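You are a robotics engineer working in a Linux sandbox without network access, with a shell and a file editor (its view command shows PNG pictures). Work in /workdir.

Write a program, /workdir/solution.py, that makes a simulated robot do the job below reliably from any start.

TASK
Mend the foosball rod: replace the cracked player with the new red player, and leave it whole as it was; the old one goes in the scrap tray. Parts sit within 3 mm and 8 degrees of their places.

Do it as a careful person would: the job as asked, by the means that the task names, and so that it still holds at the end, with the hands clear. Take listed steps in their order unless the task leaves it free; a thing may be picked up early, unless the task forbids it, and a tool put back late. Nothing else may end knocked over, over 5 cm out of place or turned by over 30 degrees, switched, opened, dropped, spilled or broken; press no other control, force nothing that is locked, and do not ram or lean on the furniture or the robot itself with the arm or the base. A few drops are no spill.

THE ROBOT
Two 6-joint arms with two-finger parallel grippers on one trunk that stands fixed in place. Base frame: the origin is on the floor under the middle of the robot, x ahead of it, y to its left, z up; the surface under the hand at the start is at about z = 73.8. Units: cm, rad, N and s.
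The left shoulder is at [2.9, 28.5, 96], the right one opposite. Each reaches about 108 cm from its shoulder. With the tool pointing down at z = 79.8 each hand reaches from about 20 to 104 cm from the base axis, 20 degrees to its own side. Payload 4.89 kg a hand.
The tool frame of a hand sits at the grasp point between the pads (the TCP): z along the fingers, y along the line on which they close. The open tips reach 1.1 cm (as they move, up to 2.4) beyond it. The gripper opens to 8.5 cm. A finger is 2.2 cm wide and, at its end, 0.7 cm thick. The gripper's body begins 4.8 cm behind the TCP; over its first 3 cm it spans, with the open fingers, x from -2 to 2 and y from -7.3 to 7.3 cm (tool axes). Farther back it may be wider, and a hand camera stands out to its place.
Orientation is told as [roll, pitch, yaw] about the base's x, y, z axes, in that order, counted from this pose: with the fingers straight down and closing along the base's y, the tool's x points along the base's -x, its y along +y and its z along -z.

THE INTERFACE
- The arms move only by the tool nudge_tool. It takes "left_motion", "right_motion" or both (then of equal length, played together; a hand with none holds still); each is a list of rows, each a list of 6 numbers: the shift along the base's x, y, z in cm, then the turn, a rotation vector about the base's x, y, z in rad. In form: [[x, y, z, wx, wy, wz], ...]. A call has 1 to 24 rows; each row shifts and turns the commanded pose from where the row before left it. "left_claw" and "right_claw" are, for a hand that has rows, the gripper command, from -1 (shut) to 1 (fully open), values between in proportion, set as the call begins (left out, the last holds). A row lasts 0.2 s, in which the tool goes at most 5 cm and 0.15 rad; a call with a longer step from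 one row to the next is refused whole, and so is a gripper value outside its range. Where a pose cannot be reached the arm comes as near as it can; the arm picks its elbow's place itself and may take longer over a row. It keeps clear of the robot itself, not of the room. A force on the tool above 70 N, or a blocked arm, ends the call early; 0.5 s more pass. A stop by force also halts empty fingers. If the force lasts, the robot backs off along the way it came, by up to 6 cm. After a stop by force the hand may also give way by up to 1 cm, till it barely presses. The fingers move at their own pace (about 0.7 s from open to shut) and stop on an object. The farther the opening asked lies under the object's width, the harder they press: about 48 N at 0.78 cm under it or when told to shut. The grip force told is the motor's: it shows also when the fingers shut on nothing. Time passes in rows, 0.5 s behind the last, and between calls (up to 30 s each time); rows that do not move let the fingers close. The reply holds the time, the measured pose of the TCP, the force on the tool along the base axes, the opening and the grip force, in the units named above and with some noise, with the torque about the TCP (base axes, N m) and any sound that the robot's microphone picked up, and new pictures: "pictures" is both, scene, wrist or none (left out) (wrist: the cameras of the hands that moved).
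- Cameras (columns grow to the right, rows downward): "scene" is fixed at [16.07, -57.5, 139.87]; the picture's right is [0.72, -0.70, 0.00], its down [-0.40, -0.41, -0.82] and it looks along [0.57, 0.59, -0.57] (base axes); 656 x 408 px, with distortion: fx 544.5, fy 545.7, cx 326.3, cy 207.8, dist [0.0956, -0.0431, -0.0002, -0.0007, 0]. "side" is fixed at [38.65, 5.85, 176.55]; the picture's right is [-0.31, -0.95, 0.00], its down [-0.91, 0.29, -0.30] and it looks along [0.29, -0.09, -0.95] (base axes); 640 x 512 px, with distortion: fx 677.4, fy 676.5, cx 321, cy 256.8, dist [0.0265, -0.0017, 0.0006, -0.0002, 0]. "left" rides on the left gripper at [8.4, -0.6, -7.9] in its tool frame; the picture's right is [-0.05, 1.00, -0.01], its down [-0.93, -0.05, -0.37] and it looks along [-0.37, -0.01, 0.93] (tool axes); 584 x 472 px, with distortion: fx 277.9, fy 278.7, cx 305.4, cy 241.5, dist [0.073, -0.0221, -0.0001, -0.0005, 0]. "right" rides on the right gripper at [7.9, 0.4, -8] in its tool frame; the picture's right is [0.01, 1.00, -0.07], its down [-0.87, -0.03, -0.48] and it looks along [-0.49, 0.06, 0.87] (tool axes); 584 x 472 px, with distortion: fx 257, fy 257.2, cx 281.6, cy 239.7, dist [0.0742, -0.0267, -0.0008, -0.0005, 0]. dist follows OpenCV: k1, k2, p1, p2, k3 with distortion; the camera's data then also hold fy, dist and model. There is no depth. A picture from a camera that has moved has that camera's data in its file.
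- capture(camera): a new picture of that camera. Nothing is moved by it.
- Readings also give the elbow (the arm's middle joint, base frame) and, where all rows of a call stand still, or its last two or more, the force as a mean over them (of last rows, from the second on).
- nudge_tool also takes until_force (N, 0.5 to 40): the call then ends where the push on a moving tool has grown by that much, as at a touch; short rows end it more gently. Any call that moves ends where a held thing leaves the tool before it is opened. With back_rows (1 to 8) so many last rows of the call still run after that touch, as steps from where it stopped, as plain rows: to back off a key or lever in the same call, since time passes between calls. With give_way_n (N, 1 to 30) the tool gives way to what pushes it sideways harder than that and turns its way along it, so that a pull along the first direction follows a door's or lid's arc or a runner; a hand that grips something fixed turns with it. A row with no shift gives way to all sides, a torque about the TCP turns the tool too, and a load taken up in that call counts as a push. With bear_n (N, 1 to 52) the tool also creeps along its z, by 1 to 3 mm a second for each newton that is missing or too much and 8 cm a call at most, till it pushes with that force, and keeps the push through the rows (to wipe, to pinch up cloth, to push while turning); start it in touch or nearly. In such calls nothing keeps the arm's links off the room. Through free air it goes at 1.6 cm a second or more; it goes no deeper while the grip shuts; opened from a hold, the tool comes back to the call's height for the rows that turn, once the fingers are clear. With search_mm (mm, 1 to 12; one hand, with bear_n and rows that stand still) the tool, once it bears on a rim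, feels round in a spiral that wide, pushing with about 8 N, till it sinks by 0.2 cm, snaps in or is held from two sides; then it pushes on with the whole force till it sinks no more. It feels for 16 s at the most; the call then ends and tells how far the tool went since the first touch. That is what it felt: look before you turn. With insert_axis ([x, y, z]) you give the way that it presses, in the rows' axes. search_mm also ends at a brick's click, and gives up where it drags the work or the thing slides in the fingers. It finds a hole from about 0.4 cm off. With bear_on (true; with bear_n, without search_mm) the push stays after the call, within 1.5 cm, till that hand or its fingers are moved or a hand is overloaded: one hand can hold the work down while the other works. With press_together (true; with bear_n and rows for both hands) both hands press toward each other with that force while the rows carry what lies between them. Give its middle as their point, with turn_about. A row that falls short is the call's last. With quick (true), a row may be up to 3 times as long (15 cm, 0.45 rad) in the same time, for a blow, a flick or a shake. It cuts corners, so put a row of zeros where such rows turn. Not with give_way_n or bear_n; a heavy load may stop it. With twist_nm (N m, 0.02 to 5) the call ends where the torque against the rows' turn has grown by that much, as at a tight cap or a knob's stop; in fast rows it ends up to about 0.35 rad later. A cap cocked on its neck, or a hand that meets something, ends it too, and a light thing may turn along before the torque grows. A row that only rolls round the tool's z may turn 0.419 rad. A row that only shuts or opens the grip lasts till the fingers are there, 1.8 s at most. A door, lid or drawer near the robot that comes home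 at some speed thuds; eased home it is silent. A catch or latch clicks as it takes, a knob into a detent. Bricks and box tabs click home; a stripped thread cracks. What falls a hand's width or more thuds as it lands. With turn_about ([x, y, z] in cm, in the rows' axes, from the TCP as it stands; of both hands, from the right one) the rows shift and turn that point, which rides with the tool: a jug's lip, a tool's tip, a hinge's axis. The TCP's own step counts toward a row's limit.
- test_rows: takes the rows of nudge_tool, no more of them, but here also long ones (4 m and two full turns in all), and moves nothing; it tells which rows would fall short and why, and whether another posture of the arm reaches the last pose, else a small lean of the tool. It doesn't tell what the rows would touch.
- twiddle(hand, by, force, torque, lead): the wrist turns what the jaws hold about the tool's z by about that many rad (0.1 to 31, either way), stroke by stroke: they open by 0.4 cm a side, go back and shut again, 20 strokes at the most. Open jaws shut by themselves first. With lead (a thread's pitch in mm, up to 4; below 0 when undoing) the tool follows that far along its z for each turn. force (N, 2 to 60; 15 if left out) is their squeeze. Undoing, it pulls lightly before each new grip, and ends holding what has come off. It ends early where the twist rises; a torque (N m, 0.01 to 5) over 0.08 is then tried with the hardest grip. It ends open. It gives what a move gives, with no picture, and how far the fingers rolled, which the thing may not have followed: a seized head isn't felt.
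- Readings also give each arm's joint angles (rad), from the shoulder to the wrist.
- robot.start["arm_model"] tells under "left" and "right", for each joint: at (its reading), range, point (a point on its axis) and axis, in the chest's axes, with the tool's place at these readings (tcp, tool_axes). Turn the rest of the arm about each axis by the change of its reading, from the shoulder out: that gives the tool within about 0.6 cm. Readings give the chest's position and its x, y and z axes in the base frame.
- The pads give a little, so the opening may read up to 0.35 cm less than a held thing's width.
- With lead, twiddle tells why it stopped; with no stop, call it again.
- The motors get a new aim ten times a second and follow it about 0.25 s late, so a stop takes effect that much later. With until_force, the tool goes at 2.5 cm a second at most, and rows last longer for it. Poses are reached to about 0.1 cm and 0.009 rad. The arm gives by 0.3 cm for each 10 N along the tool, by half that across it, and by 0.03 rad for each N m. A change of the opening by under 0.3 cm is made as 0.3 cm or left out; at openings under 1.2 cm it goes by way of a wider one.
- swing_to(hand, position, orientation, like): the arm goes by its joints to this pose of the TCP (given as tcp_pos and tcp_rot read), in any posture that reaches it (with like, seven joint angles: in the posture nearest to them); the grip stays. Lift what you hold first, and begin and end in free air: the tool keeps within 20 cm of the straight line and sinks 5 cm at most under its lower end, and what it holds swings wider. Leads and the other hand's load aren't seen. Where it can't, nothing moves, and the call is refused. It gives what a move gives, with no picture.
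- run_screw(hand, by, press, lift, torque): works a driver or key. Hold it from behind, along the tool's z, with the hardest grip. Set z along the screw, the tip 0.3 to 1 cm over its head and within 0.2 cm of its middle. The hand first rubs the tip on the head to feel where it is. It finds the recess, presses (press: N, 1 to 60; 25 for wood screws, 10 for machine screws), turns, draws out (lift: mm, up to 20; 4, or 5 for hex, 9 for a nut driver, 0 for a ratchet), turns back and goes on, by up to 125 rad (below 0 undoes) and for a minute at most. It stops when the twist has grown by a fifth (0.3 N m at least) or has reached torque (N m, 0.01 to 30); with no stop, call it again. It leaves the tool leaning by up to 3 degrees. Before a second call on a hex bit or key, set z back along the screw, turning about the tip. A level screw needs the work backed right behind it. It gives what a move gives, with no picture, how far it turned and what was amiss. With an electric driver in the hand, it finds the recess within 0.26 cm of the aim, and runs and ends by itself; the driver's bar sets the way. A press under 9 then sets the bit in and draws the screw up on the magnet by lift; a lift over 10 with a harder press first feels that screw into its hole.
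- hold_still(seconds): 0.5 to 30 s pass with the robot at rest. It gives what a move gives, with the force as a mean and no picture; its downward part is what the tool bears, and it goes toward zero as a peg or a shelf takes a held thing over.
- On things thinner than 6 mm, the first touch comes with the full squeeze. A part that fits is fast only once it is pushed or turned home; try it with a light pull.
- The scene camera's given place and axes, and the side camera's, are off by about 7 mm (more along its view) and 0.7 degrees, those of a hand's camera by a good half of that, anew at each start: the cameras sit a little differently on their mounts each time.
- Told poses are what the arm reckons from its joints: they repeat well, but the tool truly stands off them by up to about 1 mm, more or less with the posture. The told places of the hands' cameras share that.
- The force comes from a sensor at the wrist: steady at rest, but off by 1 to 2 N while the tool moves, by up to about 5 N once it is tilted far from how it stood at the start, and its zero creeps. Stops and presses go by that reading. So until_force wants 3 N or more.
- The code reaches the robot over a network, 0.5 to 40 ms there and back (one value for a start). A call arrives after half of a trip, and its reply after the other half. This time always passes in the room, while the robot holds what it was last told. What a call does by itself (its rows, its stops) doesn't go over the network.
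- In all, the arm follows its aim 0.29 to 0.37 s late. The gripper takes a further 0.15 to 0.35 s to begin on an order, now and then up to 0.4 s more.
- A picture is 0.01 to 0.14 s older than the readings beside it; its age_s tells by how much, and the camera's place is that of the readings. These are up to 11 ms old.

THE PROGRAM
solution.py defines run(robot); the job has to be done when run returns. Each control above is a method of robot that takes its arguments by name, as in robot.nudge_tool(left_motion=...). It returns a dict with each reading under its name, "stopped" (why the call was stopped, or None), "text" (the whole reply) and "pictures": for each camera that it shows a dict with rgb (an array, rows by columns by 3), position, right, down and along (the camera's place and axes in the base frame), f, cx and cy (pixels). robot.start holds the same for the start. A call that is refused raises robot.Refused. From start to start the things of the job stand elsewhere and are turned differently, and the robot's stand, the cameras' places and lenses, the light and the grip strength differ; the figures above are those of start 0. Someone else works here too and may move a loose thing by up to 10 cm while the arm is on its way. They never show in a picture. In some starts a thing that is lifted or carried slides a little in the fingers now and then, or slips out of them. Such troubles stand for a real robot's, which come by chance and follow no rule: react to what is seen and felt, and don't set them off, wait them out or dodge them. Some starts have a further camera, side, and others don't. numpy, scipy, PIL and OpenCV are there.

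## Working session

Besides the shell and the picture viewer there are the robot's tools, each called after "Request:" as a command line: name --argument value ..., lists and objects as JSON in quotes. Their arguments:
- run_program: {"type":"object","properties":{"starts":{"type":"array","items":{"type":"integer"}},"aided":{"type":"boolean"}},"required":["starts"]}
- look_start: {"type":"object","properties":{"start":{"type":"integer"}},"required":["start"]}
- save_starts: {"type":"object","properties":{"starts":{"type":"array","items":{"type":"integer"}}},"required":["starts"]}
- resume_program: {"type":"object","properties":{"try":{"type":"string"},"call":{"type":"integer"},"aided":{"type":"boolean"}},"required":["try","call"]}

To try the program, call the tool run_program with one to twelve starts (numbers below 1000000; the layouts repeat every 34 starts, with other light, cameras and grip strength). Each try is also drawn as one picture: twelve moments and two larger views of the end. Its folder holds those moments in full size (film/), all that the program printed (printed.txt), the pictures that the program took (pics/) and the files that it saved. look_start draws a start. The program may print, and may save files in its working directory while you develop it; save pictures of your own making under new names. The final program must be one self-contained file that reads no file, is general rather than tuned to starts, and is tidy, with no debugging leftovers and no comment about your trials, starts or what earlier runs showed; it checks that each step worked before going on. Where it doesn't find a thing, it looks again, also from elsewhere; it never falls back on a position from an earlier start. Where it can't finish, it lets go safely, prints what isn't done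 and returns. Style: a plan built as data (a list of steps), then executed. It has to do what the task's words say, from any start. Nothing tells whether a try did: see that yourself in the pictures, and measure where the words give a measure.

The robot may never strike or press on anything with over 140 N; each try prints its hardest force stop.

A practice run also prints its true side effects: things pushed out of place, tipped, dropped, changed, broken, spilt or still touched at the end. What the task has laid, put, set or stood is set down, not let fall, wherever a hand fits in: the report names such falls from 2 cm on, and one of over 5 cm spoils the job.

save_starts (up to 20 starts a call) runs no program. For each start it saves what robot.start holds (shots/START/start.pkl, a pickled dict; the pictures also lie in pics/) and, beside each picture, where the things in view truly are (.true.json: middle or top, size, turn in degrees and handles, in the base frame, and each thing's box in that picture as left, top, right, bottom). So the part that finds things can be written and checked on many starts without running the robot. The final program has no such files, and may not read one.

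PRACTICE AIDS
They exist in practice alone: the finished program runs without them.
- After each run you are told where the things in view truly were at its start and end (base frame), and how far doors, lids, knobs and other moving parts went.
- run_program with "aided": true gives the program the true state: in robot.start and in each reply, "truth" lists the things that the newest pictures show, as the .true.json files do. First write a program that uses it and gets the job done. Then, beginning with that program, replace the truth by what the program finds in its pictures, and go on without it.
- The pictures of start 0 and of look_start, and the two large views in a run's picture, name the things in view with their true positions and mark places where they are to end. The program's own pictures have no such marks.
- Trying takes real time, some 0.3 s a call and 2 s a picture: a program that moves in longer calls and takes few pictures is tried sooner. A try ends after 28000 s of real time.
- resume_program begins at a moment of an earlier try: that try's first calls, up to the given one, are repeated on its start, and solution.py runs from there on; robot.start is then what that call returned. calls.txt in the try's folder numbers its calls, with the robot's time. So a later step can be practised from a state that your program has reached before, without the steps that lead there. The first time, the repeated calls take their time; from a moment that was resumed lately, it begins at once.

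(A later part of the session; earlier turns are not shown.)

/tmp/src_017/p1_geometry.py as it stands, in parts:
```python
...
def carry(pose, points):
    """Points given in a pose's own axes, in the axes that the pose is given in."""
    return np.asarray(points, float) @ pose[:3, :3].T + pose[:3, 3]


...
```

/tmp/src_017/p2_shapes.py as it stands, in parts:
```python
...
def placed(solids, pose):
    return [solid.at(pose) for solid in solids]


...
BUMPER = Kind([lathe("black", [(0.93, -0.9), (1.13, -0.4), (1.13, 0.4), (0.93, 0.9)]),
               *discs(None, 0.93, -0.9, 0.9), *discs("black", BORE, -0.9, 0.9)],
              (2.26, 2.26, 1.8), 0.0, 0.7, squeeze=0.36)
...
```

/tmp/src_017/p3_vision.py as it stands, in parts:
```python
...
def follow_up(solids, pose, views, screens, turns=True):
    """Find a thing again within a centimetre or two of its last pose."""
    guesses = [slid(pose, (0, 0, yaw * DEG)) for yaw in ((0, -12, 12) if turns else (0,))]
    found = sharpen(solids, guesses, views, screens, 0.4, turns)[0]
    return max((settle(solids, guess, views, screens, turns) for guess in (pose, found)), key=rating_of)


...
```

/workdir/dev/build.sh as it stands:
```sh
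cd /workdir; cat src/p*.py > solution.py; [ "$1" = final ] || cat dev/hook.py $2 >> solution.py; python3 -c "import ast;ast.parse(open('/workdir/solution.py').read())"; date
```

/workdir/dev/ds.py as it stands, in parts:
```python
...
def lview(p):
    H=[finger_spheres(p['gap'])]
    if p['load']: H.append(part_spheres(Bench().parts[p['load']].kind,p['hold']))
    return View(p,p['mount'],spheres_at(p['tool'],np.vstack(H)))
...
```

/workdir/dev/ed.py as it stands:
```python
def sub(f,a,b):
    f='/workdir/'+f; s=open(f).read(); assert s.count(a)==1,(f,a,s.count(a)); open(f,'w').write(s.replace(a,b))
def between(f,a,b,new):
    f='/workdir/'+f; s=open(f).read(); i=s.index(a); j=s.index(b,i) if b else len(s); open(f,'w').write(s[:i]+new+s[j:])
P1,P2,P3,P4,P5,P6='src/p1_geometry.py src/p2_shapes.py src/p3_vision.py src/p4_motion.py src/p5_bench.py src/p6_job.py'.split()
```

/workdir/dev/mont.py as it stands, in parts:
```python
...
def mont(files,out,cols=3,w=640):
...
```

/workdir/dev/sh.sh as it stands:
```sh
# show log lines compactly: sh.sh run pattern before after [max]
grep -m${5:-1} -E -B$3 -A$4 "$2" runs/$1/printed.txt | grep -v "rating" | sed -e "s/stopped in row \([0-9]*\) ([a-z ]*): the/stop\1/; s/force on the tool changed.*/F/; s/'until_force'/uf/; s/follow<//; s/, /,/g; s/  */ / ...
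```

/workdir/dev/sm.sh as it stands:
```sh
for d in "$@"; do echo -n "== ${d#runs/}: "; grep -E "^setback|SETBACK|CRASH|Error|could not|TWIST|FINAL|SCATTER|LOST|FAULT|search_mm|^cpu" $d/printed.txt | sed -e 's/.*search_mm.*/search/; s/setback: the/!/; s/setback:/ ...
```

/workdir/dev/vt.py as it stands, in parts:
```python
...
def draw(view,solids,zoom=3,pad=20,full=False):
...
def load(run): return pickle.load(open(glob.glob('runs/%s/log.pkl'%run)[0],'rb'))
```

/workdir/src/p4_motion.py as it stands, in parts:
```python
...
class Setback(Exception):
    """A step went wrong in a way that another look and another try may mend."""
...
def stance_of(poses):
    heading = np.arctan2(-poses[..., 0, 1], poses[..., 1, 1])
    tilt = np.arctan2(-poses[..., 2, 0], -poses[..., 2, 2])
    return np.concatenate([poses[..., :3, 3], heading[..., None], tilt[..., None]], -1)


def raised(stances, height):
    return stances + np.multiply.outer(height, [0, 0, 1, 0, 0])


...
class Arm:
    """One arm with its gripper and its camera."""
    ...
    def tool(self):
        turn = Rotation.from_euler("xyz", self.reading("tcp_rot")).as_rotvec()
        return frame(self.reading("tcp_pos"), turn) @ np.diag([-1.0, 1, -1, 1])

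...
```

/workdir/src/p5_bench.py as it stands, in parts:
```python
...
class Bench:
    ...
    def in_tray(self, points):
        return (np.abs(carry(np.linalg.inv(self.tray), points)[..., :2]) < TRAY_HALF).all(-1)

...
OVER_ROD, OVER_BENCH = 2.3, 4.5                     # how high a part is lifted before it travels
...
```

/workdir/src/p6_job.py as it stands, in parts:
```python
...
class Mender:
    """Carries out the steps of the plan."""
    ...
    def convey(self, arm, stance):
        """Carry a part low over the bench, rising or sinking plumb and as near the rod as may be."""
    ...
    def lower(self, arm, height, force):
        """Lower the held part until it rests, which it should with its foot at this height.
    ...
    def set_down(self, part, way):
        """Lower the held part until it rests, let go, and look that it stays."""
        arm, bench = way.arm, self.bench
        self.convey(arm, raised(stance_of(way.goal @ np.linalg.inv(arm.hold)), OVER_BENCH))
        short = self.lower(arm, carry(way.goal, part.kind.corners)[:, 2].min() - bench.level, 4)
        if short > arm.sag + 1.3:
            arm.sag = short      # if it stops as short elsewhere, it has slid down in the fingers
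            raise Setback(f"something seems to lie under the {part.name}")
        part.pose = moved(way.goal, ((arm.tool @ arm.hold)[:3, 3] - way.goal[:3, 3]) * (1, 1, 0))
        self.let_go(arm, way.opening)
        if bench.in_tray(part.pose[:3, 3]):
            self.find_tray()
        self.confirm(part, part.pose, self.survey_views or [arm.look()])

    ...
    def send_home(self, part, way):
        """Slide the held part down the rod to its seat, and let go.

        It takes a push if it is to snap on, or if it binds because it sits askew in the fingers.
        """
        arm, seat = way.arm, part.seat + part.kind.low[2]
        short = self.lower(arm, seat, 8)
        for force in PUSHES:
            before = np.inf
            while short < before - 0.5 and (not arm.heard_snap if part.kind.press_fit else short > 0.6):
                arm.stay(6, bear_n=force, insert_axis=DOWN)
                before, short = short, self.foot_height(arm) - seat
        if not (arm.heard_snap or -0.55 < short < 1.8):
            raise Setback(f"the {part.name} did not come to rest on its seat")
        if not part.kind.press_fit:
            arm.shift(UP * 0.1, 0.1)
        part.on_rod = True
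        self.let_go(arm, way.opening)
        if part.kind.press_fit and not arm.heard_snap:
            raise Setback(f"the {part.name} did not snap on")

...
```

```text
truly, at the start (base frame, cm): rubber bumper middle [75.6, 13.6, 78.9], turned -97.0 degrees; red player middle [75.5, 12.3, 80.8], turned -97.0 degrees; white spacer middle [75.6, 13.5, 83.6], turned -97.0 degrees; red player middle [84.4, -6.5, 75.6], turned -1.0 degrees; white spacer middle [75.6, 13.5, 89.2], turned -97.0 degrees; red player middle [75.5, 12.2, 91.9], turned -97.0 degrees; rubber bumper middle [75.6, 13.5, 93.9], turned -97.0 degrees; black rod grip middle [75.6, 13.6, 99.8], turned -97.0 degrees; cracked player middle [75.5, 12.3, 86.4], turned -97.0 degrees; scrap tray top [83.1, 37.5, 75.0], turned -112.0 degrees; yellow bumper skirt middle [54.1, -29.6, 75.5], turned -107.0 degrees; red bumper cap middle [66.0, -30.7, 75.6], turned -117.0 degrees
truly, at the end (base frame, cm): rubber bumper middle [75.6, 13.6, 78.9], turned -97.0 degrees; red player middle [75.5, 12.3, 80.8], turned -97.0 degrees; white spacer middle [75.6, 13.5, 83.6], turned -97.0 degrees; red player middle [75.5, 12.3, 86.4], turned -96.0 degrees; white spacer middle [75.7, 13.6, 89.2], turned -96.0 degrees; red player middle [75.5, 12.3, 91.9], turned -98.0 degrees; rubber bumper middle [75.6, 13.6, 93.9], turned -97.0 degrees; black rod grip middle [75.6, 13.6, 99.8], turned -97.0 degrees; cracked player middle [83.0, 38.4, 76.0], turned -157.0 degrees; scrap tray top [83.1, 37.5, 75.0], turned -112.0 degrees
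                                                                                                                                                                                                                                                                                                                                                                                                                                                                                                                                                                                                                                                                                                                                                                                                                                                                                                                                                                                                                                                                                                                                                                                                                                                                                                                                                                                                                                                                                                                                                                                                                                                                                                                                                                                                                                                                                                                                                                                                                                                                                                                                                                                                                                                                                                                                                                                                                                                                                                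                                                                                                  .

start 139: the program ran to its end; ended at 394 s after 169 calls; force stops 0; side effects: none; picture: runs/018_start139/film.png
truly, at the start (base frame, cm): rubber bumper middle [74.9, 25.8, 78.6], turned -94.0 degrees; red player middle [74.8, 24.6, 80.5], turned -94.0 degrees; white spacer middle [74.9, 25.8, 83.3], turned -94.0 degrees; red player middle [86.9, 22.1, 75.3], turned 70.0 degrees; white spacer middle [74.9, 25.8, 88.9], turned -94.0 degrees; red player middle [74.8, 24.5, 91.6], turned -94.0 degrees; rubber bumper middle [74.9, 25.8, 93.5], turned -94.0 degrees; black rod grip middle [74.9, 25.8, 99.5], turned -94.0 degrees; cracked player middle [74.8, 24.5, 86.1], turned -94.0 degrees; scrap tray top [79.4, 50.1, 74.7], turned -75.0 degrees; red bumper cap middle [66.9, -17.3, 75.3], turned -118.0 degrees; skirt spring middle [52.5, -26.0, 74.7], turned -55.0 degrees
truly, at the end (base frame, cm): rubber bumper middle [74.9, 25.8, 78.6], turned -94.0 degrees; red player middle [74.8, 24.6, 80.5], turned -94.0 degrees; white spacer middle [74.9, 25.8, 83.3], turned -94.0 degrees; red player middle [74.9, 24.6, 86.1], turned -94.0 degrees; white spacer middle [74.9, 25.9, 88.9], turned -95.0 degrees; red player middle [74.8, 24.5, 91.6], turned -96.0 degrees; rubber bumper middle [74.9, 25.8, 93.6], turned -96.0 degrees; black rod grip middle [74.9, 25.8, 99.5], turned -94.0 degrees; cracked player middle [79.1, 49.8, 75.7], turned -170.0 degrees; scrap tray top [79.4, 50.1, 74.7], turned -75.0 degrees
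                                                                                                                                                                                                                                                                                                                                                                                                                                                                                                                                                                                                                                                                                                                                                                                                                                                                                                                                                                                                                                                                                                                                                                                                                                                                                                                                                                                                                                                                                                                                                                                                                                                                                                                                                                                                                                                                                                                                                                                                                                                                                                                                                                                                                                                                                                                                                                                                                                                                                                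                                                                                                  .

start 147: the program ran to its end; ended at 620 s after 283 calls; force stops 0; side effects: none; picture: runs/018_start147/film.png
truly, at the start (base frame, cm): rubber bumper middle [82.2, -20.9, 78.9], turned -83.0 degrees; red player middle [82.4, -22.2, 80.8], turned -83.0 degrees; white spacer middle [82.2, -20.9, 83.6], turned -83.0 degrees; red player middle [77.7, -32.7, 75.6], turned -74.0 degrees; white spacer middle [82.2, -21.0, 89.2], turned -83.0 degrees; red player middle [82.4, -22.2, 91.9], turned -83.0 degrees; rubber bumper middle [82.2, -21.0, 93.9], turned -83.0 degrees; black rod grip middle [82.2, -20.9, 99.8], turned -83.0 degrees; cracked player middle [82.4, -22.2, 86.4], turned -83.0 degrees; scrap tray top [81.1, 3.8, 75.0], turned -93.0 degrees
truly, at the end (base frame, cm): rubber bumper middle [82.2, -20.9, 78.9], turned -83.0 degrees; red player middle [82.4, -22.2, 80.8], turned -83.0 degrees; white spacer middle [82.2, -20.9, 83.6], turned -83.0 degrees; red player middle [82.4, -22.2, 86.4], turned -83.0 degrees; white spacer middle [82.2, -20.9, 89.2], turned -72.0 degrees; red player middle [82.4, -22.2, 91.9], turned -82.0 degrees; rubber bumper middle [82.3, -20.9, 93.9], turned 125.0 degrees; black rod grip middle [82.2, -20.9, 99.8], turned -78.0 degrees; cracked player middle [80.7, 3.5, 76.0], turned -113.0 degrees; scrap tray top [81.1, 3.8, 75.0], turned -93.0 degrees
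                                                                                                                                                                                                                                                                                                                                                                                                                                                                                                                                                                                                                                                                                                                                                                                                                                                                                                                                                                                                                                                                                                                                                                                                                                                                                                                                                                                                                                                                                                                                                                                                                                                                                                                                                                                                                                                                                                                                                                                                                                                                                                                                                                                                                                                                                                                                                                                                                                                                                                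                                                                                                  .

start 148: the program ran to its end; ended at 683 s after 290 calls; force stops 0; side effects: none; picture: runs/018_start148/film.png
truly, at the start (base frame, cm): rubber bumper middle [83.9, -20.1, 77.7], turned -129.0 degrees; red player middle [83.1, -21.1, 79.6], turned -129.0 degrees; white spacer middle [83.9, -20.1, 82.4], turned -129.0 degrees; red player middle [76.7, -15.0, 74.4], turned 4.0 degrees; white spacer middle [83.9, -20.1, 87.9], turned -129.0 degrees; red player middle [83.1, -21.1, 90.7], turned -129.0 degrees; rubber bumper middle [83.9, -20.1, 92.6], turned -129.0 degrees; black rod grip middle [83.9, -20.1, 98.5], turned -129.0 degrees; cracked player middle [83.1, -21.1, 85.1], turned -129.0 degrees; scrap tray top [103.0, 0.2, 73.8], turned -123.0 degrees; yellow bumper skirt middle [45.1, -44.0, 74.2], turned -143.0 degrees; red bumper cap middle [54.8, -53.4, 74.4], turned -129.0 degrees; skirt spring middle [42.4, -54.3, 73.8], turned -87.0 degrees; white bumper body middle [46.4, -59.6, 74.9], turned -106.0 degrees
truly, at the end (base frame, cm): rubber bumper middle [83.9, -20.1, 77.7], turned -129.0 degrees; red player middle [83.1, -21.0, 79.6], turned -129.0 degrees; white spacer middle [83.9, -20.1, 82.4], turned -129.0 degrees; red player middle [83.1, -21.0, 85.1], turned -129.0 degrees; white spacer middle [83.9, -20.0, 87.9], turned -129.0 degrees; red player middle [83.1, -21.1, 90.7], turned -129.0 degrees; rubber bumper middle [83.9, -20.1, 92.6], turned -122.0 degrees; black rod grip middle [83.9, -20.1, 98.5], turned 14.0 degrees; cracked player middle [101.7, -1.3, 74.8], turned -39.0 degrees; scrap tray top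 [103.0, 0.2, 73.8], turned -123.0 degrees; white bumper body middle [46.4, -59.6, 74.9], turned -106.0 degrees; skirt spring middle [42.4, -54.3, 73.8], turned -87.0 degrees; pinball playfield piece middle [31.5, -74.7, 76.9], turned -82.0 degrees; yellow bumper skirt middle [45.1, -44.0, 74.2], turned -143.0 degrees; red bumper cap middle [54.8, -53.4, 74.4], turned -129.0 degrees
                                                                                                                                                                                                                                                                                                                                                                                                                                                                                                                                                                                                                                                                                                                                                                                                                                                                                                                                                                                                                                                                                                                                                                                                                                                                                                                                                                                                                                                                                                                                                                                                                                                                                                                                                                                                                                                                                                                                                                                                                                                                                              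                                                                                                                                                                                                                                                                                                                                                                                                                                                                                                    .
```

```bash
cd /workdir && bash dev/sm.sh runs/018_* | grep .; for d in runs/018_*; do grep "rating.* thread" $d/printed.txt | awk '{printf $2" "}'; echo -n "| "; done
```

```text
== 018_start121: ! bumper slipped;bot -1.5;new 0.0;top 0.0;cpu 42;
== 018_start126: 2 ! new slipped;search;! grip slipped;search;bot 0.0;new 0.0;top 0.0;cpu 60;
== 018_start127: search;bot 0.0;new 1.5;top 1.5;cpu 41;
== 018_start129: ! jaws did not close on the bumper;search;bot 1.5;new 1.5;top 1.5;cpu 46;
== 018_start130: 2 search;bot 0.0;new 0.0;top 0.0;cpu 41;
== 018_start132: search;bot 1.5;new 0.0;top 0.0;cpu 39;
== 018_start133: ! top slipped;! new slipped;search;! top gone;bot 0.0;new 1.5;top 0.0;cpu 63;
== 018_start134: 2 ! bumper slipped;bot 0.0;new -1.5;top 0.0;cpu 46;
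== 018_start135: 2 search;bot -1.5;new 0.0;top -1.5;cpu 40;
== 018_start139: search;bot -1.5;new -1.5;top -3.0;cpu 42;
== 018_start147: ! top slipped;! cracked slipped;! new slipped;! bumper did not come to rest on its seat;search;bot -1.5;new 0.0;top 18.0;! a stood askew;bot -1.5;new 0.0;top 1.5;cpu 69;
== 018_start148: 2 ! cracked slipped;! grip slipped;! jaws did not close on the grip;bot 0.0;new 0.0;top 0.0;cpu 113;
0.51 0.41 0.67 0.69 0.77 | 0.73 0.44 0.54 0.60 0.70 | 0.54 0.50 0.75 0.65 0.75 | 0.72 0.44 0.74 0.52 0.76 | 0.80 0.42 0.78 0.65 0.75 | 0.52 0.44 0.67 0.71 0.75 | 0.48 0.36 0.69 0.64 0.74 | 0.73 0.52 0.70 0.64 0.78 | 0.53 0.58 0.48 0.64 0.80 | 0.71 0.48 0.67 0.71 0.76 | 0.85 0.36 0.46 0.63 0.78 | 0.79 0.53 0.75 0.62 0.63 | 
```

```bash
cd /workdir && bash dev/sh.sh 018_start129 "jaws did not" 7 12 1 130 | grep -v look_; echo; bash dev/sh.sh 018_start147 "did not come" 10 5 1 130; echo; bash dev/sh.sh 018_start148 "jaws did not" 9 0 1 130; grep -l "hardest press" runs/01[78]*/printed.txt
```

```text
CMP confirm bumper [ 86.37 -15.04 74.08] []
 #132 296.6 r shift<reach_in<grasp 11 {uf: 6} [85.84,-15.56,75.97] F [1.6,0.3,1.0] gap 4.52 0.1 
 #133 298.4 r stay<grasp 3 [85.9,-15.56,75.99] F [1.7,0.2,0.7] gap 1.92 0.2 
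 #134 299.9 r stay<let_go<grasp 2 [85.9,-15.56,75.99] F [1.1,0.3,0.6] gap 4.52 
 #135 301.4 r shift<let_go<grasp 4 [84.28,-17.18,80.41] F [1.2,0.7,0.6] gap 4.52 0.1 
setback: the jaws did not close on the bumper

 #200 453.1 r shift<lift 5 [84.18,-44.81,81.91] F [-1.8,-1.1,-1.8] gap 2.17 9.9 
 #201 454.5 r go<convey 4 [84.05,-42.69,81.84] F [-2.2,-2.1,-1.2] gap 2.17 10.5 
 #202 456.9 r go<convey 9 [83.94,-42.65,104.13] F [-2.0,-1.9,-1.7] gap 2.17 9.7 
 #203 460.3 r go<convey 14 [82.45,-21.67,104.15] F [-2.6,-1.7,-1.2] gap 2.17 10.8 
 #204 461.3 r trim<thread 2 [82.36,-21.74,103.28] F [-2.8,-1.9,-0.5] gap 2.17 10.2 
 #205 464.5 r shift<thread 13 {uf: 4} [82.31,-21.66,100.85] F [-2.7,-0.9,0.5] gap 2.2 11.2 
 #206 465.7 r lower<send_home<thread 18 {uf: 8} [82.31,-21.61,100.39] F [-3.6,-1.2,0.5] gap 2.2 11.5 ['stop4 F
 stop at 4.66
 #207 467.5 r stay<send_home<thread 6 {'bear_n': 26} [82.33,-21.68,97.46] F [-2.5,-1.9,-0.1] gap 2.2 11.8 
 #208 469.3 r stay<send_home<thread 6 {'bear_n': 26} [82.35,-21.68,95.09] F [-4.2,-1.8,12.1] gap 2.17 10.8 
setback: the bumper did not come to rest on its seat
 #209 471.9 r shift<lift<free_hand 10 [82.35,-21.71,103.4] F [-2.6,-1.8,-1.3] gap 2.17 10.9 
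 #210 475.4 r go<convey 14 [84.03,-42.79,103.43] F [-2.0,-1.7,-1.2] gap 2.17 10.7 
 #211 477.8 r go<convey 9 [83.99,-42.65,81.84] F [-2.3,-1.7,-0.7] gap 2.17 11.0 
 #212 479.2 r go<convey 4 [84.24,-44.85,81.94] F [-1.9,-1.1,-1.3] gap 2.17 10.6 
 #213 482.9 r lower<set_down<free_hand 17 {uf: 4} [84.21,-44.87,77.25] F [-1.6,-0.9,-0.3] gap 2.17 11.2 ['stop16 F

setback: the grip slipped out of the fingers
 #239 585.7 r stay<let_go<free_hand 2 [83.59,-22.93,105.89] F [1.2,-2.3,0.3] gap 4.46 
 #240 587.2 r shift<let_go<free_hand 4 [81.28,-22.58,110.34] F [1.1,-2.6,0.1] gap 4.46 0.1 
PLAN grip right True cost 1.0 w 2.5 [-0. -0. 27. 90. 27.] [-0. -0. 27. 90. 27.] cpu 0.0
 #241 592.7 r go<grasp 6 [81.9,-18.41,105.02] F [0.2,-2.1,1.2] gap 4.79 
 #242 595.4 r shift<reach_in<grasp 10 {uf: 6} [83.73,-19.83,100.63] F [0.5,-1.5,1.2] gap 4.79 0.1 
 #243 597.4 r stay<grasp<put_on 3 [83.73,-19.84,100.64] F [0.7,-1.7,1.1] gap 0.0 36.9 
 #244 599.3 r stay<let_go<grasp 2 [83.73,-19.84,100.64] F [0.8,-1.6,0.8] gap 4.72 0.1 
 #245 600.8 r shift<let_go<grasp 4 [81.96,-18.43,105.06] F [0.1,-1.4,0.7] gap 4.72 0.2 
setback: the jaws did not close on the grip
```

```bash
cd /workdir && export OMP_NUM_THREADS=1 OPENBLAS_NUM_THREADS=1; grep -E "PLAN bumper|CMP confirm bumper" runs/018_start129/printed.txt | sed 's/  */ /g'; cat > dev/t4.py <<'E'
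from ev import *
ims=[]; L=load('018_start129'); q=next(p for p in L if p['n']>=129)['parts']['bumper'][1]
for p in L:
    if 128<p['n']<147: v=lview(p); print(p['n'],p['who'][:9],'%.2f'%follow_up(BUMPER.solids,q,[v],(),False)[1],end='; '); ims+=[draw(v,placed(BUMPER.solids,q),2,90)]
mont(ims[:5],'v/a.png',5,220)
E
python3 dev/t4.py
```

```text
PLAN bumper right True cost 3.0 w 2.3 [ 1. 0. 21. 180. 27.] [ 10. 9. 3. 150. 27.] cpu 0.2
CMP confirm bumper [ 86.37 -15.04 74.08] []
PLAN bumper right True cost 1.5 w 2.3 [ 10. 9. 3. 150. 27.] [ 1. 0. 21. 180. 27.] cpu 0.0
CMP confirm bumper [ 86.37 -15.04 74.08] []
PLAN bumper right True cost 10.9 w 2.3 [ 4. 6. 3. -150. 41.] [ 1. 1. 21. -150. 41.] cpu 0.0
CMP confirm bumper [84.9 -8.2 74.08] []
129 thread<pu 0.98; 131 grasp<put 0.95; 137 look_from 0.33; 139 look_from 0.05; 141 look_at<f 0.00; 143 look_at<f 0.00; 145 look_from 0.34; 
```

View /workdir/v/a.png

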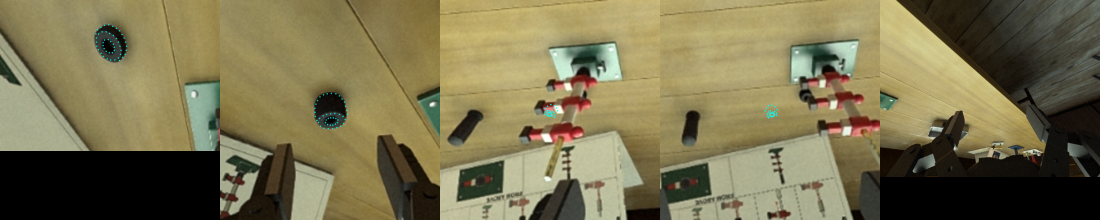

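```bash
cd /workdir && python3 - <<'E'
exec(open('dev/ed.py').read())
sub(P6,'''        short = self.lower(arm, seat, 8)
        for force''','''        short = self.lower(arm, seat, 8)
        if short < -0.55:
            raise Setback(f"the {part.name} met no seat")
        for force''')
sub(P6,'''        if not (arm.heard_snap or -0.55 < short < 1.8):
            raise Setback(f"the {part.name} did not come to rest on its seat")''','''        if short > 1.8 and not arm.heard_snap:
            raise Setback(f"the {part.name} sticks short of its seat")''')
sub(P6,'''        self.convey(arm, raised(stance_of(way.goal @ np.linalg.inv(arm.hold)), OVER_BENCH))
''','''        over_rim = 1.5 * bench.in_tray(way.goal[:3, 3])
        self.convey(arm, raised(stance_of(way.goal @ np.linalg.inv(arm.hold)), OVER_BENCH + over_rim))
''')
E
cat > dev/x7.py <<'E'
# practice-only drops of my own making
_S={'rows':None,'n':{}}
_tk=Arm.take
def _take(a,part,hold):
    _tk(a,part,hold); b=_M[0].bench
    rng=_S.setdefault('rng',np.random.default_rng(int(b.stand[0,3]*1e4)))
    k=(part.name,_S['step']); _S['rows']=None
    if _S['n'].get(k,0)<1 and rng.random()<.75: _S['rows']=rng.integers(6,36); _S['k']=k
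Arm.take=_take
_nd=Arm.nudge
def _nudge(a,rows,gap=None,**o):
    if a.load and _S['rows'] is not None and not o:
        n=_S['rows']
        if n<len(rows):
            _S['rows']=None; _S['n'][_S['k']]=1
            if n: _nd(a,rows[:n])
            print('DROP',a.load.name,carry(np.linalg.inv(_M[0].bench.stand),(a.tool@a.hold)[:3,3]).round())
            return _nd(a,np.vstack([rows[n:n+2],np.zeros((1,6))]),gap=a.gap+.8)
        _S['rows']-=len(rows)
    return _nd(a,rows,gap,**o)
Arm.nudge=_nudge
_co=Mender.carry_out
def _carry_out(m,action,*a):
    _S['step']=action.__name__; _co(m,action,*a)
Mender.carry_out=_carry_out
ATTEMPTS=5
E
bash dev/build.sh dev dev/x7.py
```

```text
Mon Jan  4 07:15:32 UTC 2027
```

Request:
run_program --starts '[0,3,7,13,17,22,26,29]' --aided true

```text
start 0: the program ran to its end; ended at 771 s after 343 calls; force stops 0; side effects: rod bumper on the floor; picture: runs/019_start0/film.png
truly, at the start (base frame, cm): rubber bumper middle [69.5, -5.9, 78.1], turned -97.0 degrees; red player middle [69.4, -7.2, 79.9], turned -97.0 degrees; white spacer middle [69.5, -5.9, 82.7], turned -97.0 degrees; red player middle [57.9, -18.8, 74.8], turned -166.0 degrees; white spacer middle [69.5, -5.9, 88.3], turned -97.0 degrees; red player middle [69.4, -7.2, 91.1], turned -97.0 degrees; rubber bumper middle [69.5, -5.9, 93.0], turned -97.0 degrees; black rod grip middle [69.5, -5.9, 98.9], turned -97.0 degrees; cracked player middle [69.4, -7.2, 85.5], turned -97.0 degrees; scrap tray top [75.3, 17.8, 74.2], turned -108.0 degrees; scrap tray middle [75.3, 17.8, 75.2], turned -108.0 degrees
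truly, at the end (base frame, cm): rubber bumper middle [69.5, -5.9, 78.1], turned -98.0 degrees; red player middle [69.3, -7.2, 80.0], turned -98.0 degrees; white spacer middle [69.5, -5.9, 82.7], turned -98.0 degrees; red player middle [57.9, -18.8, 74.8], turned -166.0 degrees; white spacer middle [69.5, -5.9, 88.3], turned -98.0 degrees; red player middle [69.4, -7.2, 91.1], turned -97.0 degrees; rubber bumper middle [24.9, 33.3, 0.9], turned 108.0 degrees; black rod grip middle [70.9, 6.1, 77.5], turned -29.0 degrees; cracked player middle [69.3, -7.2, 85.5], turned -98.0 degrees; scrap tray top [75.3, 17.9, 74.2], turned -108.0 degrees; skirt spring middle [44.7, -60.8, 74.2], turned -119.0 degrees; yellow bumper skirt middle [50.7, -57.4, 74.6], turned -141.0 degrees
                                                                                                                                                                                                                                                                                                                                                                                                                                                                                                                                                                                                                                                                                                                                                                                                                                                                                                                                                                                                                                                                                                                                                                                                                                                                                                                                                                                                                                                                                                                                                                                                                                                                              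                                                                                                                                                                                                                                                                                                                                                                                                                                                                                                                                                                                                                                                                                                                                                                                                                                                                                                                    .

start 3: the program ran to its end; ended at 348 s after 145 calls; force stops 0; side effects: none; picture: runs/019_start3/film.png
truly, at the start (base frame, cm): rubber bumper middle [74.9, 25.8, 78.6], turned -94.0 degrees; red player middle [74.8, 24.6, 80.5], turned -94.0 degrees; white spacer middle [74.9, 25.8, 83.3], turned -94.0 degrees; red player middle [86.9, 22.1, 75.3], turned 70.0 degrees; white spacer middle [74.9, 25.8, 88.9], turned -94.0 degrees; red player middle [74.8, 24.5, 91.6], turned -94.0 degrees; rubber bumper middle [74.9, 25.8, 93.5], turned -94.0 degrees; black rod grip middle [74.9, 25.8, 99.5], turned -94.0 degrees; cracked player middle [74.8, 24.5, 86.1], turned -94.0 degrees; scrap tray top [79.4, 50.1, 74.7], turned -75.0 degrees; scrap tray middle [79.4, 50.1, 75.7], turned -75.0 degrees; red bumper cap middle [66.9, -17.3, 75.3], turned -118.0 degrees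; skirt spring middle [52.5, -26.0, 74.7], turned -55.0 degrees
truly, at the end (base frame, cm): rubber bumper middle [74.9, 25.8, 78.6], turned -94.0 degrees; red player middle [74.9, 24.6, 80.5], turned -94.0 degrees; white spacer middle [74.9, 25.8, 83.3], turned -94.0 degrees; red player middle [86.9, 22.1, 75.3], turned 70.0 degrees; white spacer middle [80.1, 14.4, 75.0], turned -41.0 degrees; red player middle [62.6, 20.7, 75.3], turned -3.0 degrees; rubber bumper middle [83.1, 32.0, 75.2], turned -107.0 degrees; black rod grip middle [76.9, 10.6, 78.0], turned -95.0 degrees; cracked player middle [74.9, 24.5, 86.1], turned -94.0 degrees; scrap tray top [79.4, 50.1, 74.7], turned -75.0 degrees
                                                                                                                                                                                                                                                                                                                                                                                                                                                                                                                                                                                                                                                                                                                                                                                                                                                                                                                                                                                                                                                                                                                                                                                                                                                                                                                                                                                                                                                                                                                                                                                                                                                                                                                                                       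                                                                                                                                                                                                                                                                                                                                                                                                                                                                                                                                                                                                                                                                                                                                                                                                                                           .

start 7: the program ran to its end; ended at 1090 s after 506 calls; force stops 0; side effects: rod bumper on the floor; picture: runs/019_start7/film.png
truly, at the start (base frame, cm): rubber bumper middle [72.7, -17.2, 79.0], turned -80.0 degrees; red player middle [72.9, -18.4, 80.8], turned -80.0 degrees; white spacer middle [72.7, -17.2, 83.6], turned -80.0 degrees; red player middle [81.2, -28.7, 75.7], turned 3.0 degrees; white spacer middle [72.7, -17.2, 89.2], turned -80.0 degrees; red player middle [72.9, -18.5, 92.0], turned -80.0 degrees; rubber bumper middle [72.7, -17.2, 93.9], turned -80.0 degrees; black rod grip middle [72.7, -17.2, 99.8], turned -80.0 degrees; cracked player middle [72.9, -18.5, 86.4], turned -80.0 degrees; scrap tray top [71.6, 7.5, 75.1], turned -97.0 degrees
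truly, at the end (base frame, cm): 
                                                                                                                                                                                                                                                                                                                                                                                                                                                                                                                                                                                                                                                                                                                                                                                                                                                                                                                                                                                                                                                                                                                                                                                                                                                                                                                                                                                                                                                                                                                                                                                                                                                                                                                                                                                                                                                                                                                                                                                                                                                                                                                                                                                                                                                                                                                                                                                                                                                           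                                                                                                                                       .

start 13: the program ran to its end; ended at 774 s after 330 calls; force stops 0; side effects: none; picture: runs/019_start13/film.png
truly, at the start (base frame, cm): rubber bumper middle [73.9, -3.7, 78.7], turned -84.0 degrees; red player middle [74.1, -5.0, 80.6], turned -84.0 degrees; white spacer middle [73.9, -3.7, 83.4], turned -84.0 degrees; red player middle [91.5, -19.6, 75.4], turned 91.0 degrees; white spacer middle [73.9, -3.7, 89.0], turned -84.0 degrees; red player middle [74.1, -5.0, 91.7], turned -84.0 degrees; rubber bumper middle [73.9, -3.8, 93.6], turned -84.0 degrees; black rod grip middle [73.9, -3.7, 99.6], turned -84.0 degrees; cracked player middle [74.1, -5.0, 86.2], turned -84.0 degrees; scrap tray top [76.8, 24.8, 74.8], turned -67.0 degrees
truly, at the end (base frame, cm): rubber bumper middle [73.9, -3.7, 78.7], turned -84.0 degrees; red player middle [74.1, -5.0, 80.6], turned -84.0 degrees; white spacer middle [73.9, -3.7, 83.4], turned -84.0 degrees; red player middle [91.5, -19.6, 75.4], turned 91.0 degrees; white spacer middle [71.5, -0.6, 76.6], turned -25.0 degrees; red player middle [63.9, 7.5, 75.4], turned -115.0 degrees; rubber bumper middle [78.3, -23.4, 75.3], turned -127.0 degrees; black rod grip middle [76.5, -12.6, 78.1], turned -84.0 degrees; cracked player middle [74.1, -5.0, 86.2], turned -83.0 degrees; scrap tray top [76.8, 24.8, 74.8], turned -67.0 degrees
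                                                                                                                                                                                                                                                                                                                                                                                                                                                                                                                                                                                                                                                                                                                                                                                                                                                                                                                                                                                                                                                                                                                                                                                                                                                                                                                                                                                                                                                                                                                                                                                                                                                                                                                                                                                                                                                                                                                                                                                                                                                                                                                                                                                                                                                                                                                                                                                                                                                                                                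                                                                                                  .

start 17: the program ran to its end; ended at 777 s after 331 calls; force stops 0; side effects: none; picture: runs/019_start17/film.png
truly, at the start (base frame, cm): rubber bumper middle [70.7, 12.6, 78.6], turned -88.0 degrees; red player middle [70.8, 11.3, 80.5], turned -88.0 degrees; white spacer middle [70.7, 12.6, 83.3], turned -88.0 degrees; red player middle [60.4, 2.9, 75.3], turned 169.0 degrees; white spacer middle [70.7, 12.6, 88.9], turned -88.0 degrees; red player middle [70.8, 11.3, 91.6], turned -88.0 degrees; rubber bumper middle [70.7, 12.6, 93.6], turned -88.0 degrees; black rod grip middle [70.7, 12.6, 99.5], turned -88.0 degrees; cracked player middle [70.8, 11.3, 86.1], turned -88.0 degrees; scrap tray top [73.6, 35.8, 74.7], turned -103.0 degrees
truly, at the end (base frame, cm): rubber bumper middle [70.7, 12.6, 78.6], turned -88.0 degrees; red player middle [70.8, 11.3, 80.5], turned -88.0 degrees; white spacer middle [70.7, 12.6, 83.3], turned -88.0 degrees; red player middle [60.4, 2.9, 75.3], turned 169.0 degrees; white spacer middle [70.7, 12.6, 88.9], turned -88.0 degrees; red player middle [70.8, 11.3, 91.7], turned -88.0 degrees; rubber bumper middle [107.6, 52.7, 75.4], turned -42.0 degrees; black rod grip middle [74.5, -5.2, 78.1], turned 144.0 degrees; cracked player middle [70.8, 11.3, 86.1], turned -88.0 degrees; scrap tray top [73.6, 35.8, 74.7], turned -103.0 degrees
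                                                                                                                                                                                                                                                                                                                                                                                                                                                                                                                                                                                                                                                                                                                                                                                                                                                                                                                                                                                                                                                                                                                                                                                                                                                                                                                                                                                                                                                                                                                                                                                                                                                                                                                                                                                                                                                                                                                                                                                                                                                                                                                                                                                                                                                                                                                                                                                                                                                                                                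                                                                                                  .

start 22: the program ran to its end; ended at 738 s after 342 calls; force stops 0; side effects: none; picture: runs/019_start22/film.png
truly, at the start (base frame, cm): rubber bumper middle [86.9, -12.9, 78.7], turned -88.0 degrees; red player middle [86.9, -14.2, 80.6], turned -88.0 degrees; white spacer middle [86.9, -13.0, 83.4], turned -88.0 degrees; red player middle [77.2, -17.8, 75.4], turned -29.0 degrees; white spacer middle [86.9, -13.0, 88.9], turned -88.0 degrees; red player middle [86.9, -14.3, 91.7], turned -88.0 degrees; rubber bumper middle [86.9, -13.0, 93.6], turned -88.0 degrees; black rod grip middle [86.9, -12.9, 99.5], turned -88.0 degrees; cracked player middle [86.9, -14.2, 86.1], turned -88.0 degrees; scrap tray top [87.4, 13.8, 74.8], turned -76.0 degrees
truly, at the end (base frame, cm): rubber bumper middle [86.9, -13.0, 78.7], turned -88.0 degrees; red player middle [86.9, -14.2, 80.6], turned -88.0 degrees; white spacer middle [86.9, -13.0, 83.4], turned -88.0 degrees; red player middle [86.9, -14.2, 86.1], turned -88.0 degrees; white spacer middle [86.9, -12.9, 88.9], turned -89.0 degrees; red player middle [86.9, -14.2, 91.7], turned -88.0 degrees; rubber bumper middle [86.9, -12.9, 93.7], turned 165.0 degrees; black rod grip middle [86.9, -12.9, 99.5], turned -20.0 degrees; cracked player middle [87.0, 13.6, 75.6], turned 78.0 degrees; scrap tray top [87.4, 13.8, 74.8], turned -76.0 degrees
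                                                                                                                                                                                                                                                                                                                                                                                                                                                                                                                                                                                                                                                                                                                                                                                                                                                                                                                                                                                                                                                                                                                                                                                                                                                                                                                                                                                                                                                                                                                                                                                                                                                                                                                                                                                                                                                                                                                                                                                                                                                                                                                                                                                                                                                                                                                                                                                                                                                                                                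                                                                                                  .

start 26: the program ran to its end; ended at 1052 s after 458 calls; force stops 0; side effects: none; picture: runs/019_start26/film.png
truly, at the start (base frame, cm): rubber bumper middle [67.1, -18.2, 77.8], turned -86.0 degrees; red player middle [67.2, -19.5, 79.7], turned -86.0 degrees; white spacer middle [67.1, -18.2, 82.5], turned -86.0 degrees; red player middle [73.8, -14.5, 74.5], turned 65.0 degrees; white spacer middle [67.1, -18.2, 88.0], turned -86.0 degrees; red player middle [67.2, -19.5, 90.8], turned -86.0 degrees; rubber bumper middle [67.1, -18.2, 92.7], turned -86.0 degrees; black rod grip middle [67.1, -18.2, 98.6], turned -86.0 degrees; cracked player middle [67.2, -19.5, 85.2], turned -86.0 degrees; scrap tray top [57.2, -15.5, 73.9], turned -78.0 degrees; scrap tray middle [57.2, -15.5, 74.9], turned -78.0 degrees
truly, at the end (base frame, cm): rubber bumper middle [67.1, -18.2, 77.8], turned -86.0 degrees; red player middle [67.2, -19.5, 79.7], turned -86.0 degrees; white spacer middle [67.1, -18.2, 82.5], turned -87.0 degrees; red player middle [67.2, -19.5, 85.2], turned -86.0 degrees; white spacer middle [67.1, -18.2, 88.0], turned 23.0 degrees; red player middle [67.2, -19.5, 90.8], turned -87.0 degrees; rubber bumper middle [67.1, -18.2, 92.8], turned -52.0 degrees; black rod grip middle [67.1, -18.2, 98.6], turned 130.0 degrees; cracked player middle [57.6, -16.3, 74.7], turned -81.0 degrees; scrap tray top [57.2, -15.5, 73.9], turned -78.0 degrees
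                                                                                                                                                                                                                                                                                                                                                                                                                                                                                                                                                                                                                                                                                                                                                                                                                                                                                                                                                                                                                                                                                                                                                                                                                                                                                                                                                                                                                                                                                                                                                                                                                                                                                                                                                                                                                                                                                                                                                                                                                                                                                                                                                                                                                                                                                                                                                                                                                                                                                                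                                                                                                  .

start 29: the program ran to its end; ended at 815 s after 371 calls; force stops 0; side effects: none; picture: runs/019_start29/film.png
truly, at the start (base frame, cm): rubber bumper middle [64.4, -17.4, 78.9], turned -92.0 degrees; red player middle [64.4, -18.7, 80.8], turned -92.0 degrees; white spacer middle [64.4, -17.5, 83.6], turned -92.0 degrees; red player middle [66.3, -32.8, 75.6], turned -25.0 degrees; white spacer middle [64.4, -17.5, 89.1], turned -92.0 degrees; red player middle [64.4, -18.8, 91.9], turned -92.0 degrees; rubber bumper middle [64.4, -17.5, 93.8], turned -92.0 degrees; black rod grip middle [64.4, -17.4, 99.7], turned -92.0 degrees; cracked player middle [64.4, -18.7, 86.3], turned -92.0 degrees; scrap tray top [67.5, 6.9, 75.0], turned -78.0 degrees; scrap tray middle [67.5, 6.9, 76.0], turned -78.0 degrees
truly, at the end (base frame, cm): rubber bumper middle [64.4, -17.5, 78.9], turned -91.0 degrees; red player middle [64.4, -18.7, 80.8], turned -89.0 degrees; white spacer middle [64.5, -17.4, 83.6], turned -81.0 degrees; red player middle [64.4, -18.7, 86.3], turned -91.0 degrees; white spacer middle [64.5, -17.5, 89.2], turned -55.0 degrees; red player middle [64.4, -18.7, 91.9], turned -91.0 degrees; rubber bumper middle [64.4, -17.4, 93.9], turned -122.0 degrees; black rod grip middle [64.4, -17.4, 99.7], turned 156.0 degrees; cracked player middle [67.0, 6.8, 75.8], turned 2.0 degrees; scrap tray top [67.5, 6.9, 75.0], turned -78.0 degrees; yellow bumper skirt middle [47.2, -61.6, 75.4], turned -132.0 degrees; skirt spring middle [50.3, -71.7, 75.0], turned -132.0 degrees
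                                                                                                                                                                                                                                                                                                                                                                                                                                                                                                                                                                                                                                                                                                                                                                                                                                                                                                                                                                                                                                                                                                                                                                                                                                                                                                                                                                                                                                                                                                                                                                                                                                                                                                                                                                                                                                                                                                                                                                                                                                                                                                                                                                                                                                                                                                                                                                                                                                                                                                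                                                                                                  .
```

```bash
cd /workdir && bash dev/sm.sh runs/019_* | grep . | sed 's/[0-9 ]*search;//g; s/ slipped//g'
```

```text
== 019_start0: ! grip;! jaws did not close on the grip;! bumper;4 ! bumper was not found;could not take off the bumper: it went wrong too often;cpu 145;
== 019_start13: ! grip;! bumper;! top;! spacer;4 ! spacer was not found;could not take off the spacer: it went wrong too often;cpu 170;
== 019_start17: ! grip;! bumper;4 ! bumper gone;could not take off the bumper: it went wrong too often;cpu 144;
== 019_start22: ! grip;! bumper;! spacer;! cracked;! new;! top;! bumper;! grip;bot -1.5 /0;new 0.0 /0;top 0.0 /0;cpu 82;
== 019_start26: 2 ! grip;! bumper;! top;! top gone;! cracked;! cracked gone;! new;! jaws did not close on the new;! spacer;! top;bot -1.5 /1;new 0.0 /1;top 0.0 /-0;cpu 216;
== 019_start29: ! grip;! bumper;! top;! spacer;! cracked;2 ! jaws did not close on the cracked;! new gone;! spacer;! top;! grip;bot 0.0 /3;new 0.0 /1;top 0.0 /1;cpu 96;
== 019_start3: ! bumper;! top;! spacer;4 ! spacer gone;could not take off the spacer: it went wrong too often;cpu 64;
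== 019_start7: 2 ! grip;! bumper;! top;! spacer;! cracked;! new gone;! new;2 ! spacer;! top;! jaws did not close on the top;! bumper;! jaws did not close on the bumper;3 ! bumper was not found;could not put back the bumper: it went wrong too often;cpu 167;
```

```bash
cd /workdir && ls && wc -l src/*.py && cat dev/build.sh && cat dev/sm.sh dev/sh.sh && ls runs | tail -30
```

```text
dev
pics
runs
shots
solution.py
src
start0
v
   78 src/p1_geometry.py
  132 src/p2_shapes.py
  352 src/p3_vision.py
  274 src/p4_motion.py
  275 src/p5_bench.py
  540 src/p6_job.py
 1651 total
cd /workdir; cat src/p*.py > solution.py; [ "$1" = final ] || cat dev/hook.py $2 >> solution.py; python3 -c "import ast;ast.parse(open('/workdir/solution.py').read())"; date
for d in "$@"; do echo -n "== ${d#runs/}: "; grep -E "^setback|SETBACK|CRASH|Error|could not|TWIST|FINAL|SCATTER|LOST|FAULT|search_mm|^cpu" $d/printed.txt | sed -e 's/.*search_mm.*/search/; s/setback: the/!/; s/setback:/!/; s/ player//; s/  */ /g; s/ out of the fingers//; s/is not where it was/gone/; s/TWIST //' | uniq -c | sed 's/^ *1 //; s/^ *//' | tr '\n' ';' | cut -c1-900; echo; done
# show log lines compactly: sh.sh run pattern before after [max]
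grep -m${5:-1} -E -B$3 -A$4 "$2" runs/$1/printed.txt | grep -v "rating" | sed -e "s/stopped in row \([0-9]*\) ([a-z ]*): the/stop\1/; s/force on the tool changed.*/F/; s/'until_force'/uf/; s/follow<//; s/, /,/g; s/  */ /g" | cut -c1-${6:-150}
017_start103
017_start106
017_start108
017_start111
017_start116
017_start118
017_start121
017_start122
017_start123
017_start125
018_start121
018_start126
018_start127
018_start129
018_start130
018_start132
018_start133
018_start134
018_start135
018_start139
018_start147
018_start148
019_start0
019_start13
019_start17
019_start22
019_start26
019_start29
019_start3
019_start7
```

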